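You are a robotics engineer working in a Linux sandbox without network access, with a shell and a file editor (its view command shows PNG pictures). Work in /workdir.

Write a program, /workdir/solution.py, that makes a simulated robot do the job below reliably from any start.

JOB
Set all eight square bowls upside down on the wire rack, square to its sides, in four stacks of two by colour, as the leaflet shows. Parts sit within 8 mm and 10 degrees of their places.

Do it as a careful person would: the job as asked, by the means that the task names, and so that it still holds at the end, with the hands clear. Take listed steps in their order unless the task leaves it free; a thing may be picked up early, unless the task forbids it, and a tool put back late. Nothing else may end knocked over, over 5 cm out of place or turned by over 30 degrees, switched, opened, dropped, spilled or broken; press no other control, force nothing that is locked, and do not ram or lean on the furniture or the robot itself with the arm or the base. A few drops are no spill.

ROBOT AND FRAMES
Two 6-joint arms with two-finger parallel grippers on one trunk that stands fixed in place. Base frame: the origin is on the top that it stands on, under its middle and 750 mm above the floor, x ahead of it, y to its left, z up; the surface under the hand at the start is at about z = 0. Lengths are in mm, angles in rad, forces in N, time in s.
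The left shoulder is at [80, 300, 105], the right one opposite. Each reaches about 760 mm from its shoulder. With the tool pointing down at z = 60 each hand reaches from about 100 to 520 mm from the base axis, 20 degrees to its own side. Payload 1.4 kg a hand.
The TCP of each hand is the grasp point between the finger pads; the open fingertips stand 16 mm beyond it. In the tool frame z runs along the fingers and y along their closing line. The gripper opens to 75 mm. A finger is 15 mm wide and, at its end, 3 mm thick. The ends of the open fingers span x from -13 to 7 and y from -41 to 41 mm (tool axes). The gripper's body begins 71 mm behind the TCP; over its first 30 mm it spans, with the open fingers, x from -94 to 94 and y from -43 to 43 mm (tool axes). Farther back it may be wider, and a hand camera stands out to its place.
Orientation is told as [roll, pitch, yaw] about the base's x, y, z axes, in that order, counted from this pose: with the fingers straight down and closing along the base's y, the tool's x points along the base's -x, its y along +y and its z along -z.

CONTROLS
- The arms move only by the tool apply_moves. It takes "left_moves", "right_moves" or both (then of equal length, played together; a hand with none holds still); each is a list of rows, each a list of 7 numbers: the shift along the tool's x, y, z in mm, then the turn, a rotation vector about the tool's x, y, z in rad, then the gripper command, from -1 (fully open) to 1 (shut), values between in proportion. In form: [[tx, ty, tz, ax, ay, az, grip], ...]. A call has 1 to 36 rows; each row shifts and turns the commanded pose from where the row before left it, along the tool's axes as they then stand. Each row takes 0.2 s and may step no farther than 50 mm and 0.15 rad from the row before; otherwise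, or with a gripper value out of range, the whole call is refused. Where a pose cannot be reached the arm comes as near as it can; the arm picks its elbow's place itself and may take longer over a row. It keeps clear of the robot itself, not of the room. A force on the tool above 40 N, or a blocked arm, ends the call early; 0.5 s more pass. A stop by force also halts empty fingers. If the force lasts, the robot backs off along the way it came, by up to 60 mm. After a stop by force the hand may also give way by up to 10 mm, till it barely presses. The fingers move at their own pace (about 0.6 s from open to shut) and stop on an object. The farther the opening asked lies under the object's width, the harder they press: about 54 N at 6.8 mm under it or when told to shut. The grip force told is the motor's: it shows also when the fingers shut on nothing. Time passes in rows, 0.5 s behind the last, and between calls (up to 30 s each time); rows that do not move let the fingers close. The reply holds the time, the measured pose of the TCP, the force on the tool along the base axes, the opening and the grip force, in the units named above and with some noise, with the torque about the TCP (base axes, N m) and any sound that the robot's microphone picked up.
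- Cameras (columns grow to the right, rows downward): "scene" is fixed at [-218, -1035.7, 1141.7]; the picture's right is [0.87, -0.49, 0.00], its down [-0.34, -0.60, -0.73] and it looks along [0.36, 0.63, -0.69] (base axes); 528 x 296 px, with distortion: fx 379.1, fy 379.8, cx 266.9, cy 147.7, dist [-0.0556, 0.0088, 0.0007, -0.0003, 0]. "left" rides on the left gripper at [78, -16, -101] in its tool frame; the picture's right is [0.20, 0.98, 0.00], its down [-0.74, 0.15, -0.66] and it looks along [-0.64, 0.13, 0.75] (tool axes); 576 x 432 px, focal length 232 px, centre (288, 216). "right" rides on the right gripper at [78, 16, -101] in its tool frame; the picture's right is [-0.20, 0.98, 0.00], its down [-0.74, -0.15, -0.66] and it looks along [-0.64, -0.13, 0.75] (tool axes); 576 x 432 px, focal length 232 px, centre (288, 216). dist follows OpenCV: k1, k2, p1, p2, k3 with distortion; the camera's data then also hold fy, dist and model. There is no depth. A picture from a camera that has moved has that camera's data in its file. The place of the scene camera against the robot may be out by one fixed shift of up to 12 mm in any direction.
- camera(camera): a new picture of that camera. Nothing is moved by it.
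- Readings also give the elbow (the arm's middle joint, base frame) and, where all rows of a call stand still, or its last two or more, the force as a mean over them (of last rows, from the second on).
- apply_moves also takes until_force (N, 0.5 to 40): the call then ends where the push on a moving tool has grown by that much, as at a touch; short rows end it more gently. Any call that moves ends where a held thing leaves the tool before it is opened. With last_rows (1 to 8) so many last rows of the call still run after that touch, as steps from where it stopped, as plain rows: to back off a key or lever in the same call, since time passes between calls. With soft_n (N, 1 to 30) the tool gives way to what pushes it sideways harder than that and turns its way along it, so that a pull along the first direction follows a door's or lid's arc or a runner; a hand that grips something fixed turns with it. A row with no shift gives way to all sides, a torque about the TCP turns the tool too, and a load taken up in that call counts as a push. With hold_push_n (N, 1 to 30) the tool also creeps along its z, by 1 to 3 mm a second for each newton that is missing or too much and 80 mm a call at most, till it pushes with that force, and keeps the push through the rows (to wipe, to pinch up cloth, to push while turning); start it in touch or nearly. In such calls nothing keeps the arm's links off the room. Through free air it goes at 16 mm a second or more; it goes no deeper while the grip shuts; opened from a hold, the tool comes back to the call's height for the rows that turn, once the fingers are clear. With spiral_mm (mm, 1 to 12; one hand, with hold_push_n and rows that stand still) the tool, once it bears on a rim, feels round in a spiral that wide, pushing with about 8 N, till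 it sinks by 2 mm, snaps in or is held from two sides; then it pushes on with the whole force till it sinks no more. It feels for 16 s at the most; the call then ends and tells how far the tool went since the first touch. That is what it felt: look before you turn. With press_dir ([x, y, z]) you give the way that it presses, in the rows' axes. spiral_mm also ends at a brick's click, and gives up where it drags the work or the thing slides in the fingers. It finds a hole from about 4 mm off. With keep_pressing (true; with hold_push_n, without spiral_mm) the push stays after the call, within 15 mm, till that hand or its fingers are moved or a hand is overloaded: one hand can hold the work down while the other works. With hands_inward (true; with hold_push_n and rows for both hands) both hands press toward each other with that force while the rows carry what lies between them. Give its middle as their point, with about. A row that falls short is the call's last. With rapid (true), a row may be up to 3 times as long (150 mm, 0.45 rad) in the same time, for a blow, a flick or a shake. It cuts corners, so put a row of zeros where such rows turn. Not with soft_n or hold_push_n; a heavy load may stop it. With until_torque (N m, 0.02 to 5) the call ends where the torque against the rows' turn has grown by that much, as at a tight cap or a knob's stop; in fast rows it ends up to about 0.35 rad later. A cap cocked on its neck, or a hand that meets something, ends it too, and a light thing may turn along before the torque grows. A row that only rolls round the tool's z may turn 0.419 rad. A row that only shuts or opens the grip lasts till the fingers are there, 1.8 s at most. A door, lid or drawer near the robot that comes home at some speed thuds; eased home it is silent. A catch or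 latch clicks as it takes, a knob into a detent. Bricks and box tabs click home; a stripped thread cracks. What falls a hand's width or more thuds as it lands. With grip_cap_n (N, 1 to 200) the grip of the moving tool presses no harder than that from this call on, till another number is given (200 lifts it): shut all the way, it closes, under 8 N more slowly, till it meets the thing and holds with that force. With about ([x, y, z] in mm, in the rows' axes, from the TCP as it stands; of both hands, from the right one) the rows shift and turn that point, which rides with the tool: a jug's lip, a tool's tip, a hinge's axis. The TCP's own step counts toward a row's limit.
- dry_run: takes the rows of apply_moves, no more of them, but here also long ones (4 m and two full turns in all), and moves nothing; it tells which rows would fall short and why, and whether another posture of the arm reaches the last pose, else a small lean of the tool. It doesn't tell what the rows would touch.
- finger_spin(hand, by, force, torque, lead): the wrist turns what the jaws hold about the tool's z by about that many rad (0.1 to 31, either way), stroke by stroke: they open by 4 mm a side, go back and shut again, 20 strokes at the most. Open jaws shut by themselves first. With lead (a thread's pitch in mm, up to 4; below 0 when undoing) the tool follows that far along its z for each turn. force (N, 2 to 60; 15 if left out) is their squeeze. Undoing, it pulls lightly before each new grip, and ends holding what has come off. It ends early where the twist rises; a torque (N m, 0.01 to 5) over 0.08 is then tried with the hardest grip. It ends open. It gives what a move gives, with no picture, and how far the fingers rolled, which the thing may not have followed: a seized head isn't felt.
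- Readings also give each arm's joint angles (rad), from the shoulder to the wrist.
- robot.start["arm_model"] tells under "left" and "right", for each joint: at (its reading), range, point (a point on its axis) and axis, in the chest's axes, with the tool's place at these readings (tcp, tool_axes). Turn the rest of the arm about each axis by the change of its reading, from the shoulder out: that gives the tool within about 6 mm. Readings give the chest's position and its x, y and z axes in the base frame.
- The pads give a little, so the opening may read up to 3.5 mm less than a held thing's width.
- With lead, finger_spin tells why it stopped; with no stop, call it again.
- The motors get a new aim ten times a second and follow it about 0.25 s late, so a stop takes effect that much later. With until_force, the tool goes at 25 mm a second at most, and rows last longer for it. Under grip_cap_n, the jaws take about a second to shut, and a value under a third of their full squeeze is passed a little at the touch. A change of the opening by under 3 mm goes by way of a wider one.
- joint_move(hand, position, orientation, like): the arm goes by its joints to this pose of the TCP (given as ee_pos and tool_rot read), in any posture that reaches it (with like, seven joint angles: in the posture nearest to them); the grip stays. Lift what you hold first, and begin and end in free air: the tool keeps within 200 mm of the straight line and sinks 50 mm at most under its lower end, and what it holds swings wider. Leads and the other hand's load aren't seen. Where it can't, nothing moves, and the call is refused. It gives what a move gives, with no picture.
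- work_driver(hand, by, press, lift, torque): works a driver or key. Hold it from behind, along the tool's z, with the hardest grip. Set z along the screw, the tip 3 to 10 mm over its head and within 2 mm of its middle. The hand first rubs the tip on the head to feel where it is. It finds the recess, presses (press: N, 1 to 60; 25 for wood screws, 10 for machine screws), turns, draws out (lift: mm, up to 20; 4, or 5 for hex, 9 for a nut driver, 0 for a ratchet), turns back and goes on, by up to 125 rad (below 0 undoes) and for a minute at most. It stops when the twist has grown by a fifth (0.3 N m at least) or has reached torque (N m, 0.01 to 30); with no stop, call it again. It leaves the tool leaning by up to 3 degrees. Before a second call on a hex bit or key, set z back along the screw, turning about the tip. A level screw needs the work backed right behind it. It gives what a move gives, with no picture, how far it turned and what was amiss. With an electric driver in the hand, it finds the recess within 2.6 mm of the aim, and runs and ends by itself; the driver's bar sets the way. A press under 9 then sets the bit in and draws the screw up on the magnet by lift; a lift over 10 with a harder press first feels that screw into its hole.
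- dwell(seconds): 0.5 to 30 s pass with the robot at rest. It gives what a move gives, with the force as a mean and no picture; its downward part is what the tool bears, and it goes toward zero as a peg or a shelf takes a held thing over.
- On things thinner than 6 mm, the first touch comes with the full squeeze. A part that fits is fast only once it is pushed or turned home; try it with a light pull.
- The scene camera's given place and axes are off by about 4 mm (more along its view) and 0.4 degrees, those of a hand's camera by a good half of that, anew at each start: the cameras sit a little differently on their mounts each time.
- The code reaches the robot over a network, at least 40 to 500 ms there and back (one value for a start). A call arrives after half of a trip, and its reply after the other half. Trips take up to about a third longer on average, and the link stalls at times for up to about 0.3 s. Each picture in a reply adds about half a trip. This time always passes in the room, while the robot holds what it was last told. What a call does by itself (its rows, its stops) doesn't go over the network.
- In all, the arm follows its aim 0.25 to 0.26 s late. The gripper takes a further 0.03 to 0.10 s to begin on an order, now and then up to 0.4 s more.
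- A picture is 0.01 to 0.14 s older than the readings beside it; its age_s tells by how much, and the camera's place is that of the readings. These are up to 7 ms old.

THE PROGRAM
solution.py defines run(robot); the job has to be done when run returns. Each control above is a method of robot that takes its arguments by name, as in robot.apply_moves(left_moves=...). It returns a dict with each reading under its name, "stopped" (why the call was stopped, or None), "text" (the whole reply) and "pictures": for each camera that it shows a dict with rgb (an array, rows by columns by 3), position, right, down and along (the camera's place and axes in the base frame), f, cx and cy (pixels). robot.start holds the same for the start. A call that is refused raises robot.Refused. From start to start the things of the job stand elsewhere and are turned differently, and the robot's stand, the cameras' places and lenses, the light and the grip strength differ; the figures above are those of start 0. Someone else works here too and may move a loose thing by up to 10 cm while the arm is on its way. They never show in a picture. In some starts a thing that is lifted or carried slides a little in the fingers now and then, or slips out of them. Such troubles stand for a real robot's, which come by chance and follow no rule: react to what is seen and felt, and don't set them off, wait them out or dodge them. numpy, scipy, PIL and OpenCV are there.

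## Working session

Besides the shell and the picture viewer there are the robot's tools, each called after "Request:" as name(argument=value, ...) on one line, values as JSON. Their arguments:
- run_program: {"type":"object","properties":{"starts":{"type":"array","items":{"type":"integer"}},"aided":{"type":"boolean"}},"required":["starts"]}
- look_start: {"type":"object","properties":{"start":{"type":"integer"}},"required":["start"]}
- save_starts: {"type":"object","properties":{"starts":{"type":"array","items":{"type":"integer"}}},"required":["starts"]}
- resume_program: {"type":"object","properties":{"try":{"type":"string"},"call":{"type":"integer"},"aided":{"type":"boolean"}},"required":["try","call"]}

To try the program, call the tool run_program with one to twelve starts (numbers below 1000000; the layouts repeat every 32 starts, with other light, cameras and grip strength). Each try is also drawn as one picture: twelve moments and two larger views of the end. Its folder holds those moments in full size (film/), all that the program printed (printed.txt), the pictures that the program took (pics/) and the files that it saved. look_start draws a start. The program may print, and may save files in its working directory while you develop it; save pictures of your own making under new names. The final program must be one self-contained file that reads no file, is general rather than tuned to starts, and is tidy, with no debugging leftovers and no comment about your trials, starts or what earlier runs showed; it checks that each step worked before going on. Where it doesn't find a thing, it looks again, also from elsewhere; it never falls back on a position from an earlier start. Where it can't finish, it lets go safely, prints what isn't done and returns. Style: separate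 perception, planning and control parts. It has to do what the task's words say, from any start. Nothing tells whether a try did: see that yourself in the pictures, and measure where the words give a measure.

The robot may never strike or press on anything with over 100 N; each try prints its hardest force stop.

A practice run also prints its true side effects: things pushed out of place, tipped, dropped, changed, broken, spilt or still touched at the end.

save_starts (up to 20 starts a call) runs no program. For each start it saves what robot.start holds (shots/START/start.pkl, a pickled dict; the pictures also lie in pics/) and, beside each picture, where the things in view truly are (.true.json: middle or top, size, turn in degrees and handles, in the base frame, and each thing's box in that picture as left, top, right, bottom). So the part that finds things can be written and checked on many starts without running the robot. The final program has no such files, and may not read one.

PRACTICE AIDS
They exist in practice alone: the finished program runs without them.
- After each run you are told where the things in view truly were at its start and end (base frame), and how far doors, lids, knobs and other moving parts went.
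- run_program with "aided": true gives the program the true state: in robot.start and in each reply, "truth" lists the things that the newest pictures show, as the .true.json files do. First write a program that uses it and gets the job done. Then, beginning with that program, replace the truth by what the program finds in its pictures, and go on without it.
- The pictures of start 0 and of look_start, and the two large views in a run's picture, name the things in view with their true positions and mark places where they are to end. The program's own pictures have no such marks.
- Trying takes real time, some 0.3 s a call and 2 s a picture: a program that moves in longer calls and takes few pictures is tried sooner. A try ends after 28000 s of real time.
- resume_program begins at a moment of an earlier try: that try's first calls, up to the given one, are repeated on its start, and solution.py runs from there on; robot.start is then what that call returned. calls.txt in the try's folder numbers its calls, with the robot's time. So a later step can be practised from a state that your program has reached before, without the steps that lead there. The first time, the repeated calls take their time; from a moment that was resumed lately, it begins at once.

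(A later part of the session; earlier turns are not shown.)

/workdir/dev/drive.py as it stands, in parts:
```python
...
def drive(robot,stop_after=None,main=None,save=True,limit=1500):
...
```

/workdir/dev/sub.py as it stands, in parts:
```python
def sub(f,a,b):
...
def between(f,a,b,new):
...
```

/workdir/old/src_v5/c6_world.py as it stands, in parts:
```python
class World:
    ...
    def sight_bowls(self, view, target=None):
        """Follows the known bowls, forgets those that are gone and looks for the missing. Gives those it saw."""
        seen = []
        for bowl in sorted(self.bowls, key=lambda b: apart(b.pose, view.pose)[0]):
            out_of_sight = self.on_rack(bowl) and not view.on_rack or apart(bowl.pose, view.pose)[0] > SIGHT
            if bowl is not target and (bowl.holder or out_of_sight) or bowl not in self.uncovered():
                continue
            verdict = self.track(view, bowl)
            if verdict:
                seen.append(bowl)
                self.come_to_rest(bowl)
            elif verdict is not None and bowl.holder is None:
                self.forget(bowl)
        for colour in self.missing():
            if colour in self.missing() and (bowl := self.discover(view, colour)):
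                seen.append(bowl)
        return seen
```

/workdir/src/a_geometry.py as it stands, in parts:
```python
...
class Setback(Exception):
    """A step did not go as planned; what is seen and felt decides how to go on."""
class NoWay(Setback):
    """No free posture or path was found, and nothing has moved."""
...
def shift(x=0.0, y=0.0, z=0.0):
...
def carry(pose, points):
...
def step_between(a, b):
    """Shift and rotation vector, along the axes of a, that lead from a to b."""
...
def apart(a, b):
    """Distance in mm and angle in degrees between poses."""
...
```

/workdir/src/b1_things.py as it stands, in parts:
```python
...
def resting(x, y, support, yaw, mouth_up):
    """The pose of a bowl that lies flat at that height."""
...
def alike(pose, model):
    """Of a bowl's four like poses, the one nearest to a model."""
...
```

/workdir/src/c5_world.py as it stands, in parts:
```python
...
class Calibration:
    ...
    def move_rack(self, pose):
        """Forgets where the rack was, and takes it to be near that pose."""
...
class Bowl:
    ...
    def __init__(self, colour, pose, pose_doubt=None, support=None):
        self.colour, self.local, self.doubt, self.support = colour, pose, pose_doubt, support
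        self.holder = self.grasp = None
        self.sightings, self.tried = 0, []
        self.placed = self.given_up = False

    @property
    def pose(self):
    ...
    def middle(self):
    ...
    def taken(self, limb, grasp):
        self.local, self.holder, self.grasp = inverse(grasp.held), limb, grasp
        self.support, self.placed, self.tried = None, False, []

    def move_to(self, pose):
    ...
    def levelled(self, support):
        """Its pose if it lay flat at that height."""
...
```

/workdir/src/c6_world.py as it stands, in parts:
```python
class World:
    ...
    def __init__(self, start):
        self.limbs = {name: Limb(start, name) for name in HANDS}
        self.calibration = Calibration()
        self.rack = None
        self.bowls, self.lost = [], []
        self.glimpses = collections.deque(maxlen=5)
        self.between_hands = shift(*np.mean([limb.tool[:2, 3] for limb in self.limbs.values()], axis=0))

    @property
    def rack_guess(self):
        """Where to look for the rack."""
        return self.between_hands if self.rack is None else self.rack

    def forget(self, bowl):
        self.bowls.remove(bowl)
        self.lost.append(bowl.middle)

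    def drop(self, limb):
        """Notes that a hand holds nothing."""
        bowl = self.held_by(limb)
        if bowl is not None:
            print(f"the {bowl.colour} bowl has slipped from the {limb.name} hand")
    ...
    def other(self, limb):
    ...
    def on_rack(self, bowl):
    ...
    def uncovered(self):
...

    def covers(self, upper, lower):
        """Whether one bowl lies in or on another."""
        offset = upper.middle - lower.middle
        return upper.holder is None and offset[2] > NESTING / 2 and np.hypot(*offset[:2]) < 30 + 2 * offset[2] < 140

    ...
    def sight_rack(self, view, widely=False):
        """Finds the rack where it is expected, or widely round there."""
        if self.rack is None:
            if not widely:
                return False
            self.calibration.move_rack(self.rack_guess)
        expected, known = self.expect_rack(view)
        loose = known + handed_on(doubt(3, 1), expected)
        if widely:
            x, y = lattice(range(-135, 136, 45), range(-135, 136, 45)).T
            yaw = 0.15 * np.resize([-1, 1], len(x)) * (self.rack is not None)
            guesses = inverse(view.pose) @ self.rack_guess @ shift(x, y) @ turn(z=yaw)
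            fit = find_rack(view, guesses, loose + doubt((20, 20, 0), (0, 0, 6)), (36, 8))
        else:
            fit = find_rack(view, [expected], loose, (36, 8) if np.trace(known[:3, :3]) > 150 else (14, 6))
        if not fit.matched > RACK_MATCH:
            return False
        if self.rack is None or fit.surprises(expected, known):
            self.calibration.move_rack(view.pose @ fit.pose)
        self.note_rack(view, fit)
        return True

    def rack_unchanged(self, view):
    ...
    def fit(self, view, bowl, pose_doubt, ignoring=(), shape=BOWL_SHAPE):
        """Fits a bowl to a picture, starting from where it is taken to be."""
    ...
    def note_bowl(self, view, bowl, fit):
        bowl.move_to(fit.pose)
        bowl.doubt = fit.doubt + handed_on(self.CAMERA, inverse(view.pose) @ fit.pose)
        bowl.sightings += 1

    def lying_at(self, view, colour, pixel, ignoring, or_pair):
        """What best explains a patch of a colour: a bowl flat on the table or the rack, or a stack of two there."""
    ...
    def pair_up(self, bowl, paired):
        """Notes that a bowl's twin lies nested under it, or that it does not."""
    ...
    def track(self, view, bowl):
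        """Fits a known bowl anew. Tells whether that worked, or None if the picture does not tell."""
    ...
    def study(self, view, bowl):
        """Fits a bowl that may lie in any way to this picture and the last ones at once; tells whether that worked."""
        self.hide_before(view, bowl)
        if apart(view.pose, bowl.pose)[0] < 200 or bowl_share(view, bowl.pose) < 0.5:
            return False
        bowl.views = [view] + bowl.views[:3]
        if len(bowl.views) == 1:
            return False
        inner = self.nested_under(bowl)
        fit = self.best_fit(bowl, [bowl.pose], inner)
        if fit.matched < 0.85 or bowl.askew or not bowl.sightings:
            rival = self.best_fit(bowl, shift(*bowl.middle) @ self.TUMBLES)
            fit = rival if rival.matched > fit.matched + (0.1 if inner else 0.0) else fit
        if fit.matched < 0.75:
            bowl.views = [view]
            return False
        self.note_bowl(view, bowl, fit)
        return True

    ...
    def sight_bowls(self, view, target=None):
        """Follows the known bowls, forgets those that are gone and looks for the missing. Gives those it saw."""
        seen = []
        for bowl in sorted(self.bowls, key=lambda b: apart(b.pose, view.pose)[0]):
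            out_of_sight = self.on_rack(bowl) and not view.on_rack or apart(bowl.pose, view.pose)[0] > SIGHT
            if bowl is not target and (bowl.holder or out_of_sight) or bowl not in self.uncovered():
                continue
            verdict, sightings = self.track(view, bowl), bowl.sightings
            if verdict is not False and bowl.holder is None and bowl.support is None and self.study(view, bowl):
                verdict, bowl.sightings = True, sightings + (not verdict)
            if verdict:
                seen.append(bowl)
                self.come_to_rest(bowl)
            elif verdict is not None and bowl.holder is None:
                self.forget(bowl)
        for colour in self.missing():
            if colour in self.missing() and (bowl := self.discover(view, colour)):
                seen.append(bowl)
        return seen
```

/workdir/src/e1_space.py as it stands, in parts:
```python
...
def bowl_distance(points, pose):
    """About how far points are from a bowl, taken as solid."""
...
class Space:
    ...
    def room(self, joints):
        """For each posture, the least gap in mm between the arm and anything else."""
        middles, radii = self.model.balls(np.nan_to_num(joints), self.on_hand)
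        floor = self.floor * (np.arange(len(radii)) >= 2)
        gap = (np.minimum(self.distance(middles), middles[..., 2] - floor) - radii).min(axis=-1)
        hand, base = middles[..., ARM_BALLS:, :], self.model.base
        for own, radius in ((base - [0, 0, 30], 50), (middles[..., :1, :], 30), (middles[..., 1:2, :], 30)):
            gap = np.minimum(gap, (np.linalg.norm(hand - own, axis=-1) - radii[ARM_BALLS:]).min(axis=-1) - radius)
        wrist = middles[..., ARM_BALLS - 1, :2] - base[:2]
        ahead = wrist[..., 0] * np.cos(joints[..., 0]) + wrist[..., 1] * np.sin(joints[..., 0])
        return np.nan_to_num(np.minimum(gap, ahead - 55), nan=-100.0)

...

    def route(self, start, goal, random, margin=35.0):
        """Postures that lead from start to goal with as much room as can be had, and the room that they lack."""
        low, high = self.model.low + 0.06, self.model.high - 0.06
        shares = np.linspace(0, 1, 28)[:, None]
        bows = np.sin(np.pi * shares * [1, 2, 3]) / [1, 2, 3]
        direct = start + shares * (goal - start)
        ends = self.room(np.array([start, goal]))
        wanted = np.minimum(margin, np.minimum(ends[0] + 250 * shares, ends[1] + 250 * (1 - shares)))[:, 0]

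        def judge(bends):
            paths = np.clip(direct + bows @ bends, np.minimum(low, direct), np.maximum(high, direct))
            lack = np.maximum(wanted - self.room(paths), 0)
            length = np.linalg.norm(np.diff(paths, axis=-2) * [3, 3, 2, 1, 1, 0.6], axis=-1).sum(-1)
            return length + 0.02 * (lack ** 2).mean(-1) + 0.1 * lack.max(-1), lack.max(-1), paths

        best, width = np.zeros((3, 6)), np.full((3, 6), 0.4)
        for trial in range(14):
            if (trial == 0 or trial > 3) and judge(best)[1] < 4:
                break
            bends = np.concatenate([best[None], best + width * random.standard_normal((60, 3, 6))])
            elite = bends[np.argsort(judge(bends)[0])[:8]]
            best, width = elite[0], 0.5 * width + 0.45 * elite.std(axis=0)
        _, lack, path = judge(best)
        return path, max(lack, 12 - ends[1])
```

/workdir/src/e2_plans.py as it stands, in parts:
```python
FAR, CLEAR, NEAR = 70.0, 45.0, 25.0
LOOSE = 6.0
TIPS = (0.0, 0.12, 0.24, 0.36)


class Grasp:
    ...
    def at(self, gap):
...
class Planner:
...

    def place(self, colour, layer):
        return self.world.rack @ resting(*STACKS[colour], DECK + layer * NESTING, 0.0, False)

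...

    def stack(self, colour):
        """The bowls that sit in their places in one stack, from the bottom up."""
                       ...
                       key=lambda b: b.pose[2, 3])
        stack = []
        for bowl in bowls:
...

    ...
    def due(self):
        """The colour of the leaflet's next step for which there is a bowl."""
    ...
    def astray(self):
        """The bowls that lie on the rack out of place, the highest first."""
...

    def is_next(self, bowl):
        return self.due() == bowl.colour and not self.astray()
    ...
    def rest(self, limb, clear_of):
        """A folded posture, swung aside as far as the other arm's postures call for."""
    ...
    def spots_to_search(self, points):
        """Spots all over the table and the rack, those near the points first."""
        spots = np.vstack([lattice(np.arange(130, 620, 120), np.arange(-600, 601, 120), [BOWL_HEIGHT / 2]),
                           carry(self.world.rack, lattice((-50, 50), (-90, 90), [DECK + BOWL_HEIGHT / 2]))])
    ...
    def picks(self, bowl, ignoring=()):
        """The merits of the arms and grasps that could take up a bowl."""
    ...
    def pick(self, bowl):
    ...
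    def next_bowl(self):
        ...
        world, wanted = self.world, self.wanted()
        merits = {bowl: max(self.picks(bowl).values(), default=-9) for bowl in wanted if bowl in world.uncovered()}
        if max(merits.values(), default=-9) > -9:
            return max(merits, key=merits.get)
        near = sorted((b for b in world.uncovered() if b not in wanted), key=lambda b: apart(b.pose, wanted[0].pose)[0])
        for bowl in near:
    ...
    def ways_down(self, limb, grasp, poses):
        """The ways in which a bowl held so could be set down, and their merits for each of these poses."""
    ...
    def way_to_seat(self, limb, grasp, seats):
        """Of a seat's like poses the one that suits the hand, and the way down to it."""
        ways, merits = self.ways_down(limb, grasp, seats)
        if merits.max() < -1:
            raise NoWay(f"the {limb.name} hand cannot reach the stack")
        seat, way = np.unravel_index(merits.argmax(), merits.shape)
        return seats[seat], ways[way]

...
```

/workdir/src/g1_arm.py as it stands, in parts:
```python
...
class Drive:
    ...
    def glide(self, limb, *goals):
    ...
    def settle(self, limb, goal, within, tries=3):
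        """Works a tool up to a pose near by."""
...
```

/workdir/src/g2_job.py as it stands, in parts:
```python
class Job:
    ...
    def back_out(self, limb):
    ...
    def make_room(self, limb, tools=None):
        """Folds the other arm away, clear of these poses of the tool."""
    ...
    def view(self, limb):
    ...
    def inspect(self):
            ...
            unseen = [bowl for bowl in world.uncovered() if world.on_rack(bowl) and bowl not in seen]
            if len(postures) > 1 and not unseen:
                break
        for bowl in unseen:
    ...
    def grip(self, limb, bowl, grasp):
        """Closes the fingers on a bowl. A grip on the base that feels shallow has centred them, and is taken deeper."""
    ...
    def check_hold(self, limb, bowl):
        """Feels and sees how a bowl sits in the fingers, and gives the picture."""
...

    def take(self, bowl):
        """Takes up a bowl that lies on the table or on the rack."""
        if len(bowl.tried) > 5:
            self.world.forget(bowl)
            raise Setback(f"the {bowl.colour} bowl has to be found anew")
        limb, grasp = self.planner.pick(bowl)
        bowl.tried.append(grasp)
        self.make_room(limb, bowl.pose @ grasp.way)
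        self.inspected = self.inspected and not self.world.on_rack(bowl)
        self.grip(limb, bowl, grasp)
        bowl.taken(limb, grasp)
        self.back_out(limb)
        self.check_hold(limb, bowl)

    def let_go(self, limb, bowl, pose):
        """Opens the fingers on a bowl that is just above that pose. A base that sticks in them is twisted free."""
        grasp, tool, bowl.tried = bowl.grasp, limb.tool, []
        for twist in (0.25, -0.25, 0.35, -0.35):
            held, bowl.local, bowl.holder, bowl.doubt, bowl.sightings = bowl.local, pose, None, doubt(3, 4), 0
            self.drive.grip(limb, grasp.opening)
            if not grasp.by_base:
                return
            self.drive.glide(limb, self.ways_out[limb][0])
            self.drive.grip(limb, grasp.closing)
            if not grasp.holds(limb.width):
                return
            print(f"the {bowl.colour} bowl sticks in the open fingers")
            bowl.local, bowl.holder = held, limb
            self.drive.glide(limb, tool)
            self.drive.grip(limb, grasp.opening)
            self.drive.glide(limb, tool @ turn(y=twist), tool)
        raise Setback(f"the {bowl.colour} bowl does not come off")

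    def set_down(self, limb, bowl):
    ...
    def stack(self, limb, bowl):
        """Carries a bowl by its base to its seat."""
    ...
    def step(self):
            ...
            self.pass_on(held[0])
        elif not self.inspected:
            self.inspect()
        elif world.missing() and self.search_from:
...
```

```bash
cd /workdir/dev; python - <<'E'
from sub import *
f='src/c6_world.py'
sub(f,'''        bowl.sightings += 1

''','''
''')
sub(f,'''bowl.askew or not bowl.sightings:''','''bowl.askew or bowl.doubt is None:''')
sub(f,'''            verdict, sightings = self.track(view, bowl), bowl.sightings
            if verdict is not False and bowl.holder is None and bowl.support is None and self.study(view, bowl):
                verdict, bowl.sightings = True, sightings + (not verdict)
            if verdict:
                seen.append(bowl)
''','''            verdict = self.track(view, bowl)
            if verdict is not False and bowl.holder is None and bowl.support is None:
                verdict = self.study(view, bowl) or verdict
            if verdict:
                seen.append(bowl)
                bowl.sightings += 1
''')
sub(f,'''    def covers(self, upper, lower):''','''    def doubtful(self):
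        """The bowls on the rack that may not lie flat, and have not yet been seen from enough sides."""
        return [bowl for bowl in self.uncovered() if self.on_rack(bowl) and bowl.support is None and bowl.sightings < 4]

    def covers(self, upper, lower):''')
sub(f,'''            self.calibration.move_rack(view.pose @ fit.pose)
''','''            self.calibration.move_rack(view.pose @ fit.pose)
            for bowl in self.bowls:
                bowl.views = []
''')
f='src/c5_world.py'
sub(f,'''        self.sightings, self.tried = 0, []
        self.placed = self.given_up = False
''','''        self.views, self.tried = [], []
        self.sightings = self.shifts = 0
        self.placed = self.from_rack = self.given_up = False
''')
sub(f,'''    @property
    def body(self):''','''    @property
    def askew(self):
        return abs(self.pose[2, 2]) < 0.975

    @property
    def body(self):''')
sub(f,'''        self.support, self.placed, self.tried = None, False, []
''','''        self.support, self.placed, self.views, self.tried = None, False, [], []
''')
f='src/e1_space.py'
sub(f,'''        for own, radius in ((base - [0, 0, 30], 50), (middles[..., :1, :], 30), (middles[..., 1:2, :], 30)):
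            gap = np.minimum(gap, (np.linalg.norm(hand - own, axis=-1) - radii[ARM_BALLS:]).min(axis=-1) - radius)
''','''        for offsets, radius in ((np.maximum(hand - base, (-np.inf, -np.inf, 0)), 80), (hand - middles[..., :1, :], 35),
                                (hand - middles[..., 1:2, :], 30)):
            gap = np.minimum(gap, (np.linalg.norm(offsets, axis=-1) - radii[ARM_BALLS:]).min(axis=-1) - radius)
''')
f='src/e2_plans.py'
sub(f,'''LOOSE = 6.0
''','''LOOSE = 6.0
NEARLY = 2.5
''')
between(f,'    def place(self, colour, layer):','    def stack(self, colour):','''    def place(self, colour, layer, spread=1.0):
        x, y = STACKS[colour]
        return self.world.rack @ resting(spread * x, y, DECK + layer * NESTING, 0.0, False)

    def aim(self, colour, layer):
        """The place, but just clear of the stack before or behind it."""
        return self.place(colour, layer, 1.035)

    def misfit(self, bowl, layer):
        """How far a bowl is off its place in that layer; up to 1 is well within what the job allows."""
        place = self.place(bowl.colour, layer)
        step = step_between(place, alike(bowl.pose, place))
        return max(np.linalg.norm(step[:2]) / 5.5, abs(step[2]) / (NESTING / 2), np.linalg.norm(step[3:]) / 0.12)

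''')
between(f,'    def is_next(self, bowl):','    def route(self','''    def lower_twin(self, bowl):
        """The bowl's twin, if that lies flat on the rack in or nearly in its place."""
        twin = self.world.twin(bowl)
        if twin and self.world.on_rack(twin) and not twin.askew and self.misfit(twin, 0) < NEARLY:
            return twin if bowl.holder or not self.world.covers(twin, bowl) else None
        return None

    def seat(self, bowl):
        """Where a bowl is to come to rest."""
        twin = self.lower_twin(bowl)
        return shift(z=NESTING) @ twin.levelled(DECK) if twin else self.aim(bowl.colour, 0)

    def seat_is_free(self, bowl):
        shape, others = carry(self.seat(bowl), BOWL_SHAPE[::8]), set(self.astray()) - {bowl, self.lower_twin(bowl)}
        return all(bowl_distance(shape, other.pose).min() > -2 for other in others)

    def is_next(self, bowl):
        """Whether a held bowl may go to its seat: it is due or has had its turn, and nothing lies in the way."""
        return (bowl.from_rack or self.due() == bowl.colour) and self.seat_is_free(bowl)

    def needs_only_a_shift(self, bowl):
        return self.world.on_rack(bowl) and bowl.shifts < 3 and self.seat_is_free(bowl) \\
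            and self.misfit(bowl, bool(self.lower_twin(bowl))) < NEARLY

''')
sub(f,'''np.arange(130, 620, 120)''','''np.arange(10, 620, 120)''')
sub(f,'''        merits = {bowl: max(self.picks(bowl).values(), default=-9) for bowl in wanted if bowl in world.uncovered()}
        if max(merits.values(), default=-9) > -9:
            return max(merits, key=merits.get)
''','''        merits = {bowl: max(picks.values()) + self.seat_is_free(bowl) for bowl in wanted
                  if bowl in world.uncovered() and (picks := self.picks(bowl))}
        if merits:
            return max(merits, key=merits.get)
''')
sub(f,'''        """Of a seat's like poses the one that suits the hand, and the way down to it."""
        ways, merits = self.ways_down(limb, grasp, seats)
        if merits.max() < -1:
            raise NoWay(f"the {limb.name} hand cannot reach the stack")
        seat, way = np.unravel_index(merits.argmax(), merits.shape)
''','''        """Of a seat's like poses the one that the hand reaches with the least turning, and the way down to it."""
        ways, merits = self.ways_down(limb, grasp, seats)
        if merits.max() < -1:
            raise NoWay(f"the {limb.name} hand cannot reach the stack")
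        merits -= apart(seats @ grasp.tool, limb.tool)[1][:, None] / 90
        seat, way = np.unravel_index(merits.argmax(), merits.shape)
''')
f='src/g2_job.py'
sub(f,'''            if len(postures) > 1 and not unseen:
''','''            if len(postures) > 1 and not unseen and not world.doubtful():
''')
sub(f,'''        elif not self.inspected:
''','''        elif not self.inspected or world.doubtful():
''')
between(f,'    def take(self, bowl):','    def let_go','''    def take(self, bowl):
        """Takes up a bowl that lies on the table or on the rack, or shifts it if that is all it needs."""
        world, planner = self.world, self.planner
        if len(bowl.tried) > 5:
            world.forget(bowl)
            raise Setback(f"the {bowl.colour} bowl has to be found anew")
        limb, grasp = planner.pick(bowl)
        only_shift, bowl.from_rack = planner.needs_only_a_shift(bowl), world.on_rack(bowl)
        bowl.tried.append(grasp)
        self.make_room(limb, bowl.pose @ grasp.way)
        self.inspected = self.inspected and not bowl.from_rack
        self.grip(limb, bowl, grasp)
        bowl.taken(limb, grasp)
        bowl.shifts = bowl.shifts + 1 if only_shift else 0
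        if only_shift:
            self.straighten(limb, bowl)
        else:
            self.back_out(limb)
            self.check_hold(limb, bowl)

    def straighten(self, limb, bowl):
        """Shifts a gripped bowl to its place without lifting it off, so that one nested under it goes along."""
        upper = bool(self.planner.lower_twin(bowl))
        place = alike(self.planner.aim(bowl.colour, upper), bowl.pose)
        goal = shift(z=2) @ place @ bowl.grasp.held
        self.drive.glide(limb, shift(z=max(bowl.middle[2] - place[2, 3], 0)) @ goal, goal)
        self.ways_out[limb] = list(place @ bowl.grasp.at([NEAR, FAR]))
        self.drive.settle(limb, goal, 1.5)
        self.let_go(limb, bowl, place)
        if upper:
            self.world.pair_up(bowl, True)

''')
E
grep -n "sightings" ../src/*.py; cat snap.sh; cat expo.py
```

```text
../src/c5_world.py:35:    """The errors of both arms and the rack's place, estimated together from sightings of the rack."""
../src/c5_world.py:114:        self.sightings = self.shifts = 0
../src/c6_world.py:59:        return [bowl for bowl in self.uncovered() if self.on_rack(bowl) and bowl.support is None and bowl.sightings < 4]
../src/c6_world.py:275:        if bowl.holder is None and bowl.support is None and bowl.sightings >= 2:
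../src/c6_world.py:293:                bowl.sightings += 1
../src/g2_job.py:220:            held, bowl.local, bowl.holder, bowl.doubt, bowl.sightings = bowl.local, pose, None, doubt(3, 4), 0
# usage: sh dev/snap.sh [steps]  -> dev solution.py running a snapshot of src with logging
d=/workdir/snap/$(date +%H%M%S); mkdir -p $d; cp /workdir/src/*.py $d/
cat > /workdir/solution.py <<X
import sys, os; sys.path.insert(0,'/workdir/dev'); os.environ['SRC']='$d'
from drive import drive
def run(robot): drive(robot,${1:-60})
X
import numpy as np
from scipy.spatial.transform import Rotation
def g(w): return 1-2*w/75
class E:
    def __init__(s,robot,taker='right'):
        s.r=robot; s.t=taker; s.g='left' if taker=='right' else 'right'; s.w={s.t:67,s.g:0}; s.last=robot.start; s.p0=None; s.show('start',robot.start)
    def show(s,t,r):
        s.last=r; p=np.array([r[s.g+'_ee_pos'],r[s.t+'_ee_pos']]); s.p0=p if s.p0 is None else s.p0
        print(t,'G',r[s.g+'_grip_width'],r[s.g+'_contact_force'],(p-s.p0)[0].round(1),'T',r[s.t+'_grip_width'],r[s.t+'_grasp_force'],r[s.t+'_contact_force'],(p-s.p0)[1].round(1),(r['stopped'] or '')[:50])
    def rot(s,h): return Rotation.from_euler('xyz',s.last[h+'_tool_rot']).as_matrix()@np.diag([-1,1,-1])
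    def move(s,h,d,n=2): s.show(f'move {h[0]}',s.r.apply_moves(**{h+'_moves':[[*(s.rot(h).T@d/n).tolist(),0,0,0,g(s.w[h])]]*n}))
    def grip(s,h,w,**k): s.w[h]=w; s.show(f'grip {h[0]} {w}',s.r.apply_moves(**{h+'_moves':[[0]*6+[g(w)]]},**k))
    def dwell(s,t=1): s.show('dwell',s.r.dwell(seconds=t))
```

```bash
cd /workdir; ls; ls dev src; wc -l src/*.py
```

```text
dev
old
pics
runs
shots
snap
solution.py
src
start0
dev:
__pycache__
build.py
chroma.py
chroma2.py
close_eval.py
close_set.py
data.py
drive.py
dropgeo.py
evalfit.py
exp_hold.py
exp_off.py
expo.py
fake.py
fit_finger.py
hands.py
ho.py
holds.py
joint.py
jumps.py
kin.py
last.sh
lib.py
lk.py
mock.py
mont.py
over.py
over2.py
rack_ba.py
rackfit.py
rec.py
rig.py
search_ho.py
seat.py
see.py
selfc.py
shape_ba.py
simple.py
snap.sh
sub.py
t1.py
t2.py
t3.py
trackeval.py
tumb_cases.py
verd.py
why.py

src:
a_geometry.py
b1_things.py
b2_robot.py
c1_view.py
c2_fingers.py
c3_bowls.py
c4_rack.py
c5_world.py
c6_world.py
e1_space.py
e2_plans.py
g1_arm.py
g2_job.py
    86 src/a_geometry.py
    54 src/b1_things.py
   133 src/b2_robot.py
   132 src/c1_view.py
    38 src/c2_fingers.py
    87 src/c3_bowls.py
   107 src/c4_rack.py
   148 src/c5_world.py
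   300 src/c6_world.py
   131 src/e1_space.py
   333 src/e2_plans.py
   147 src/g1_arm.py
   388 src/g2_job.py
  2084 total
```

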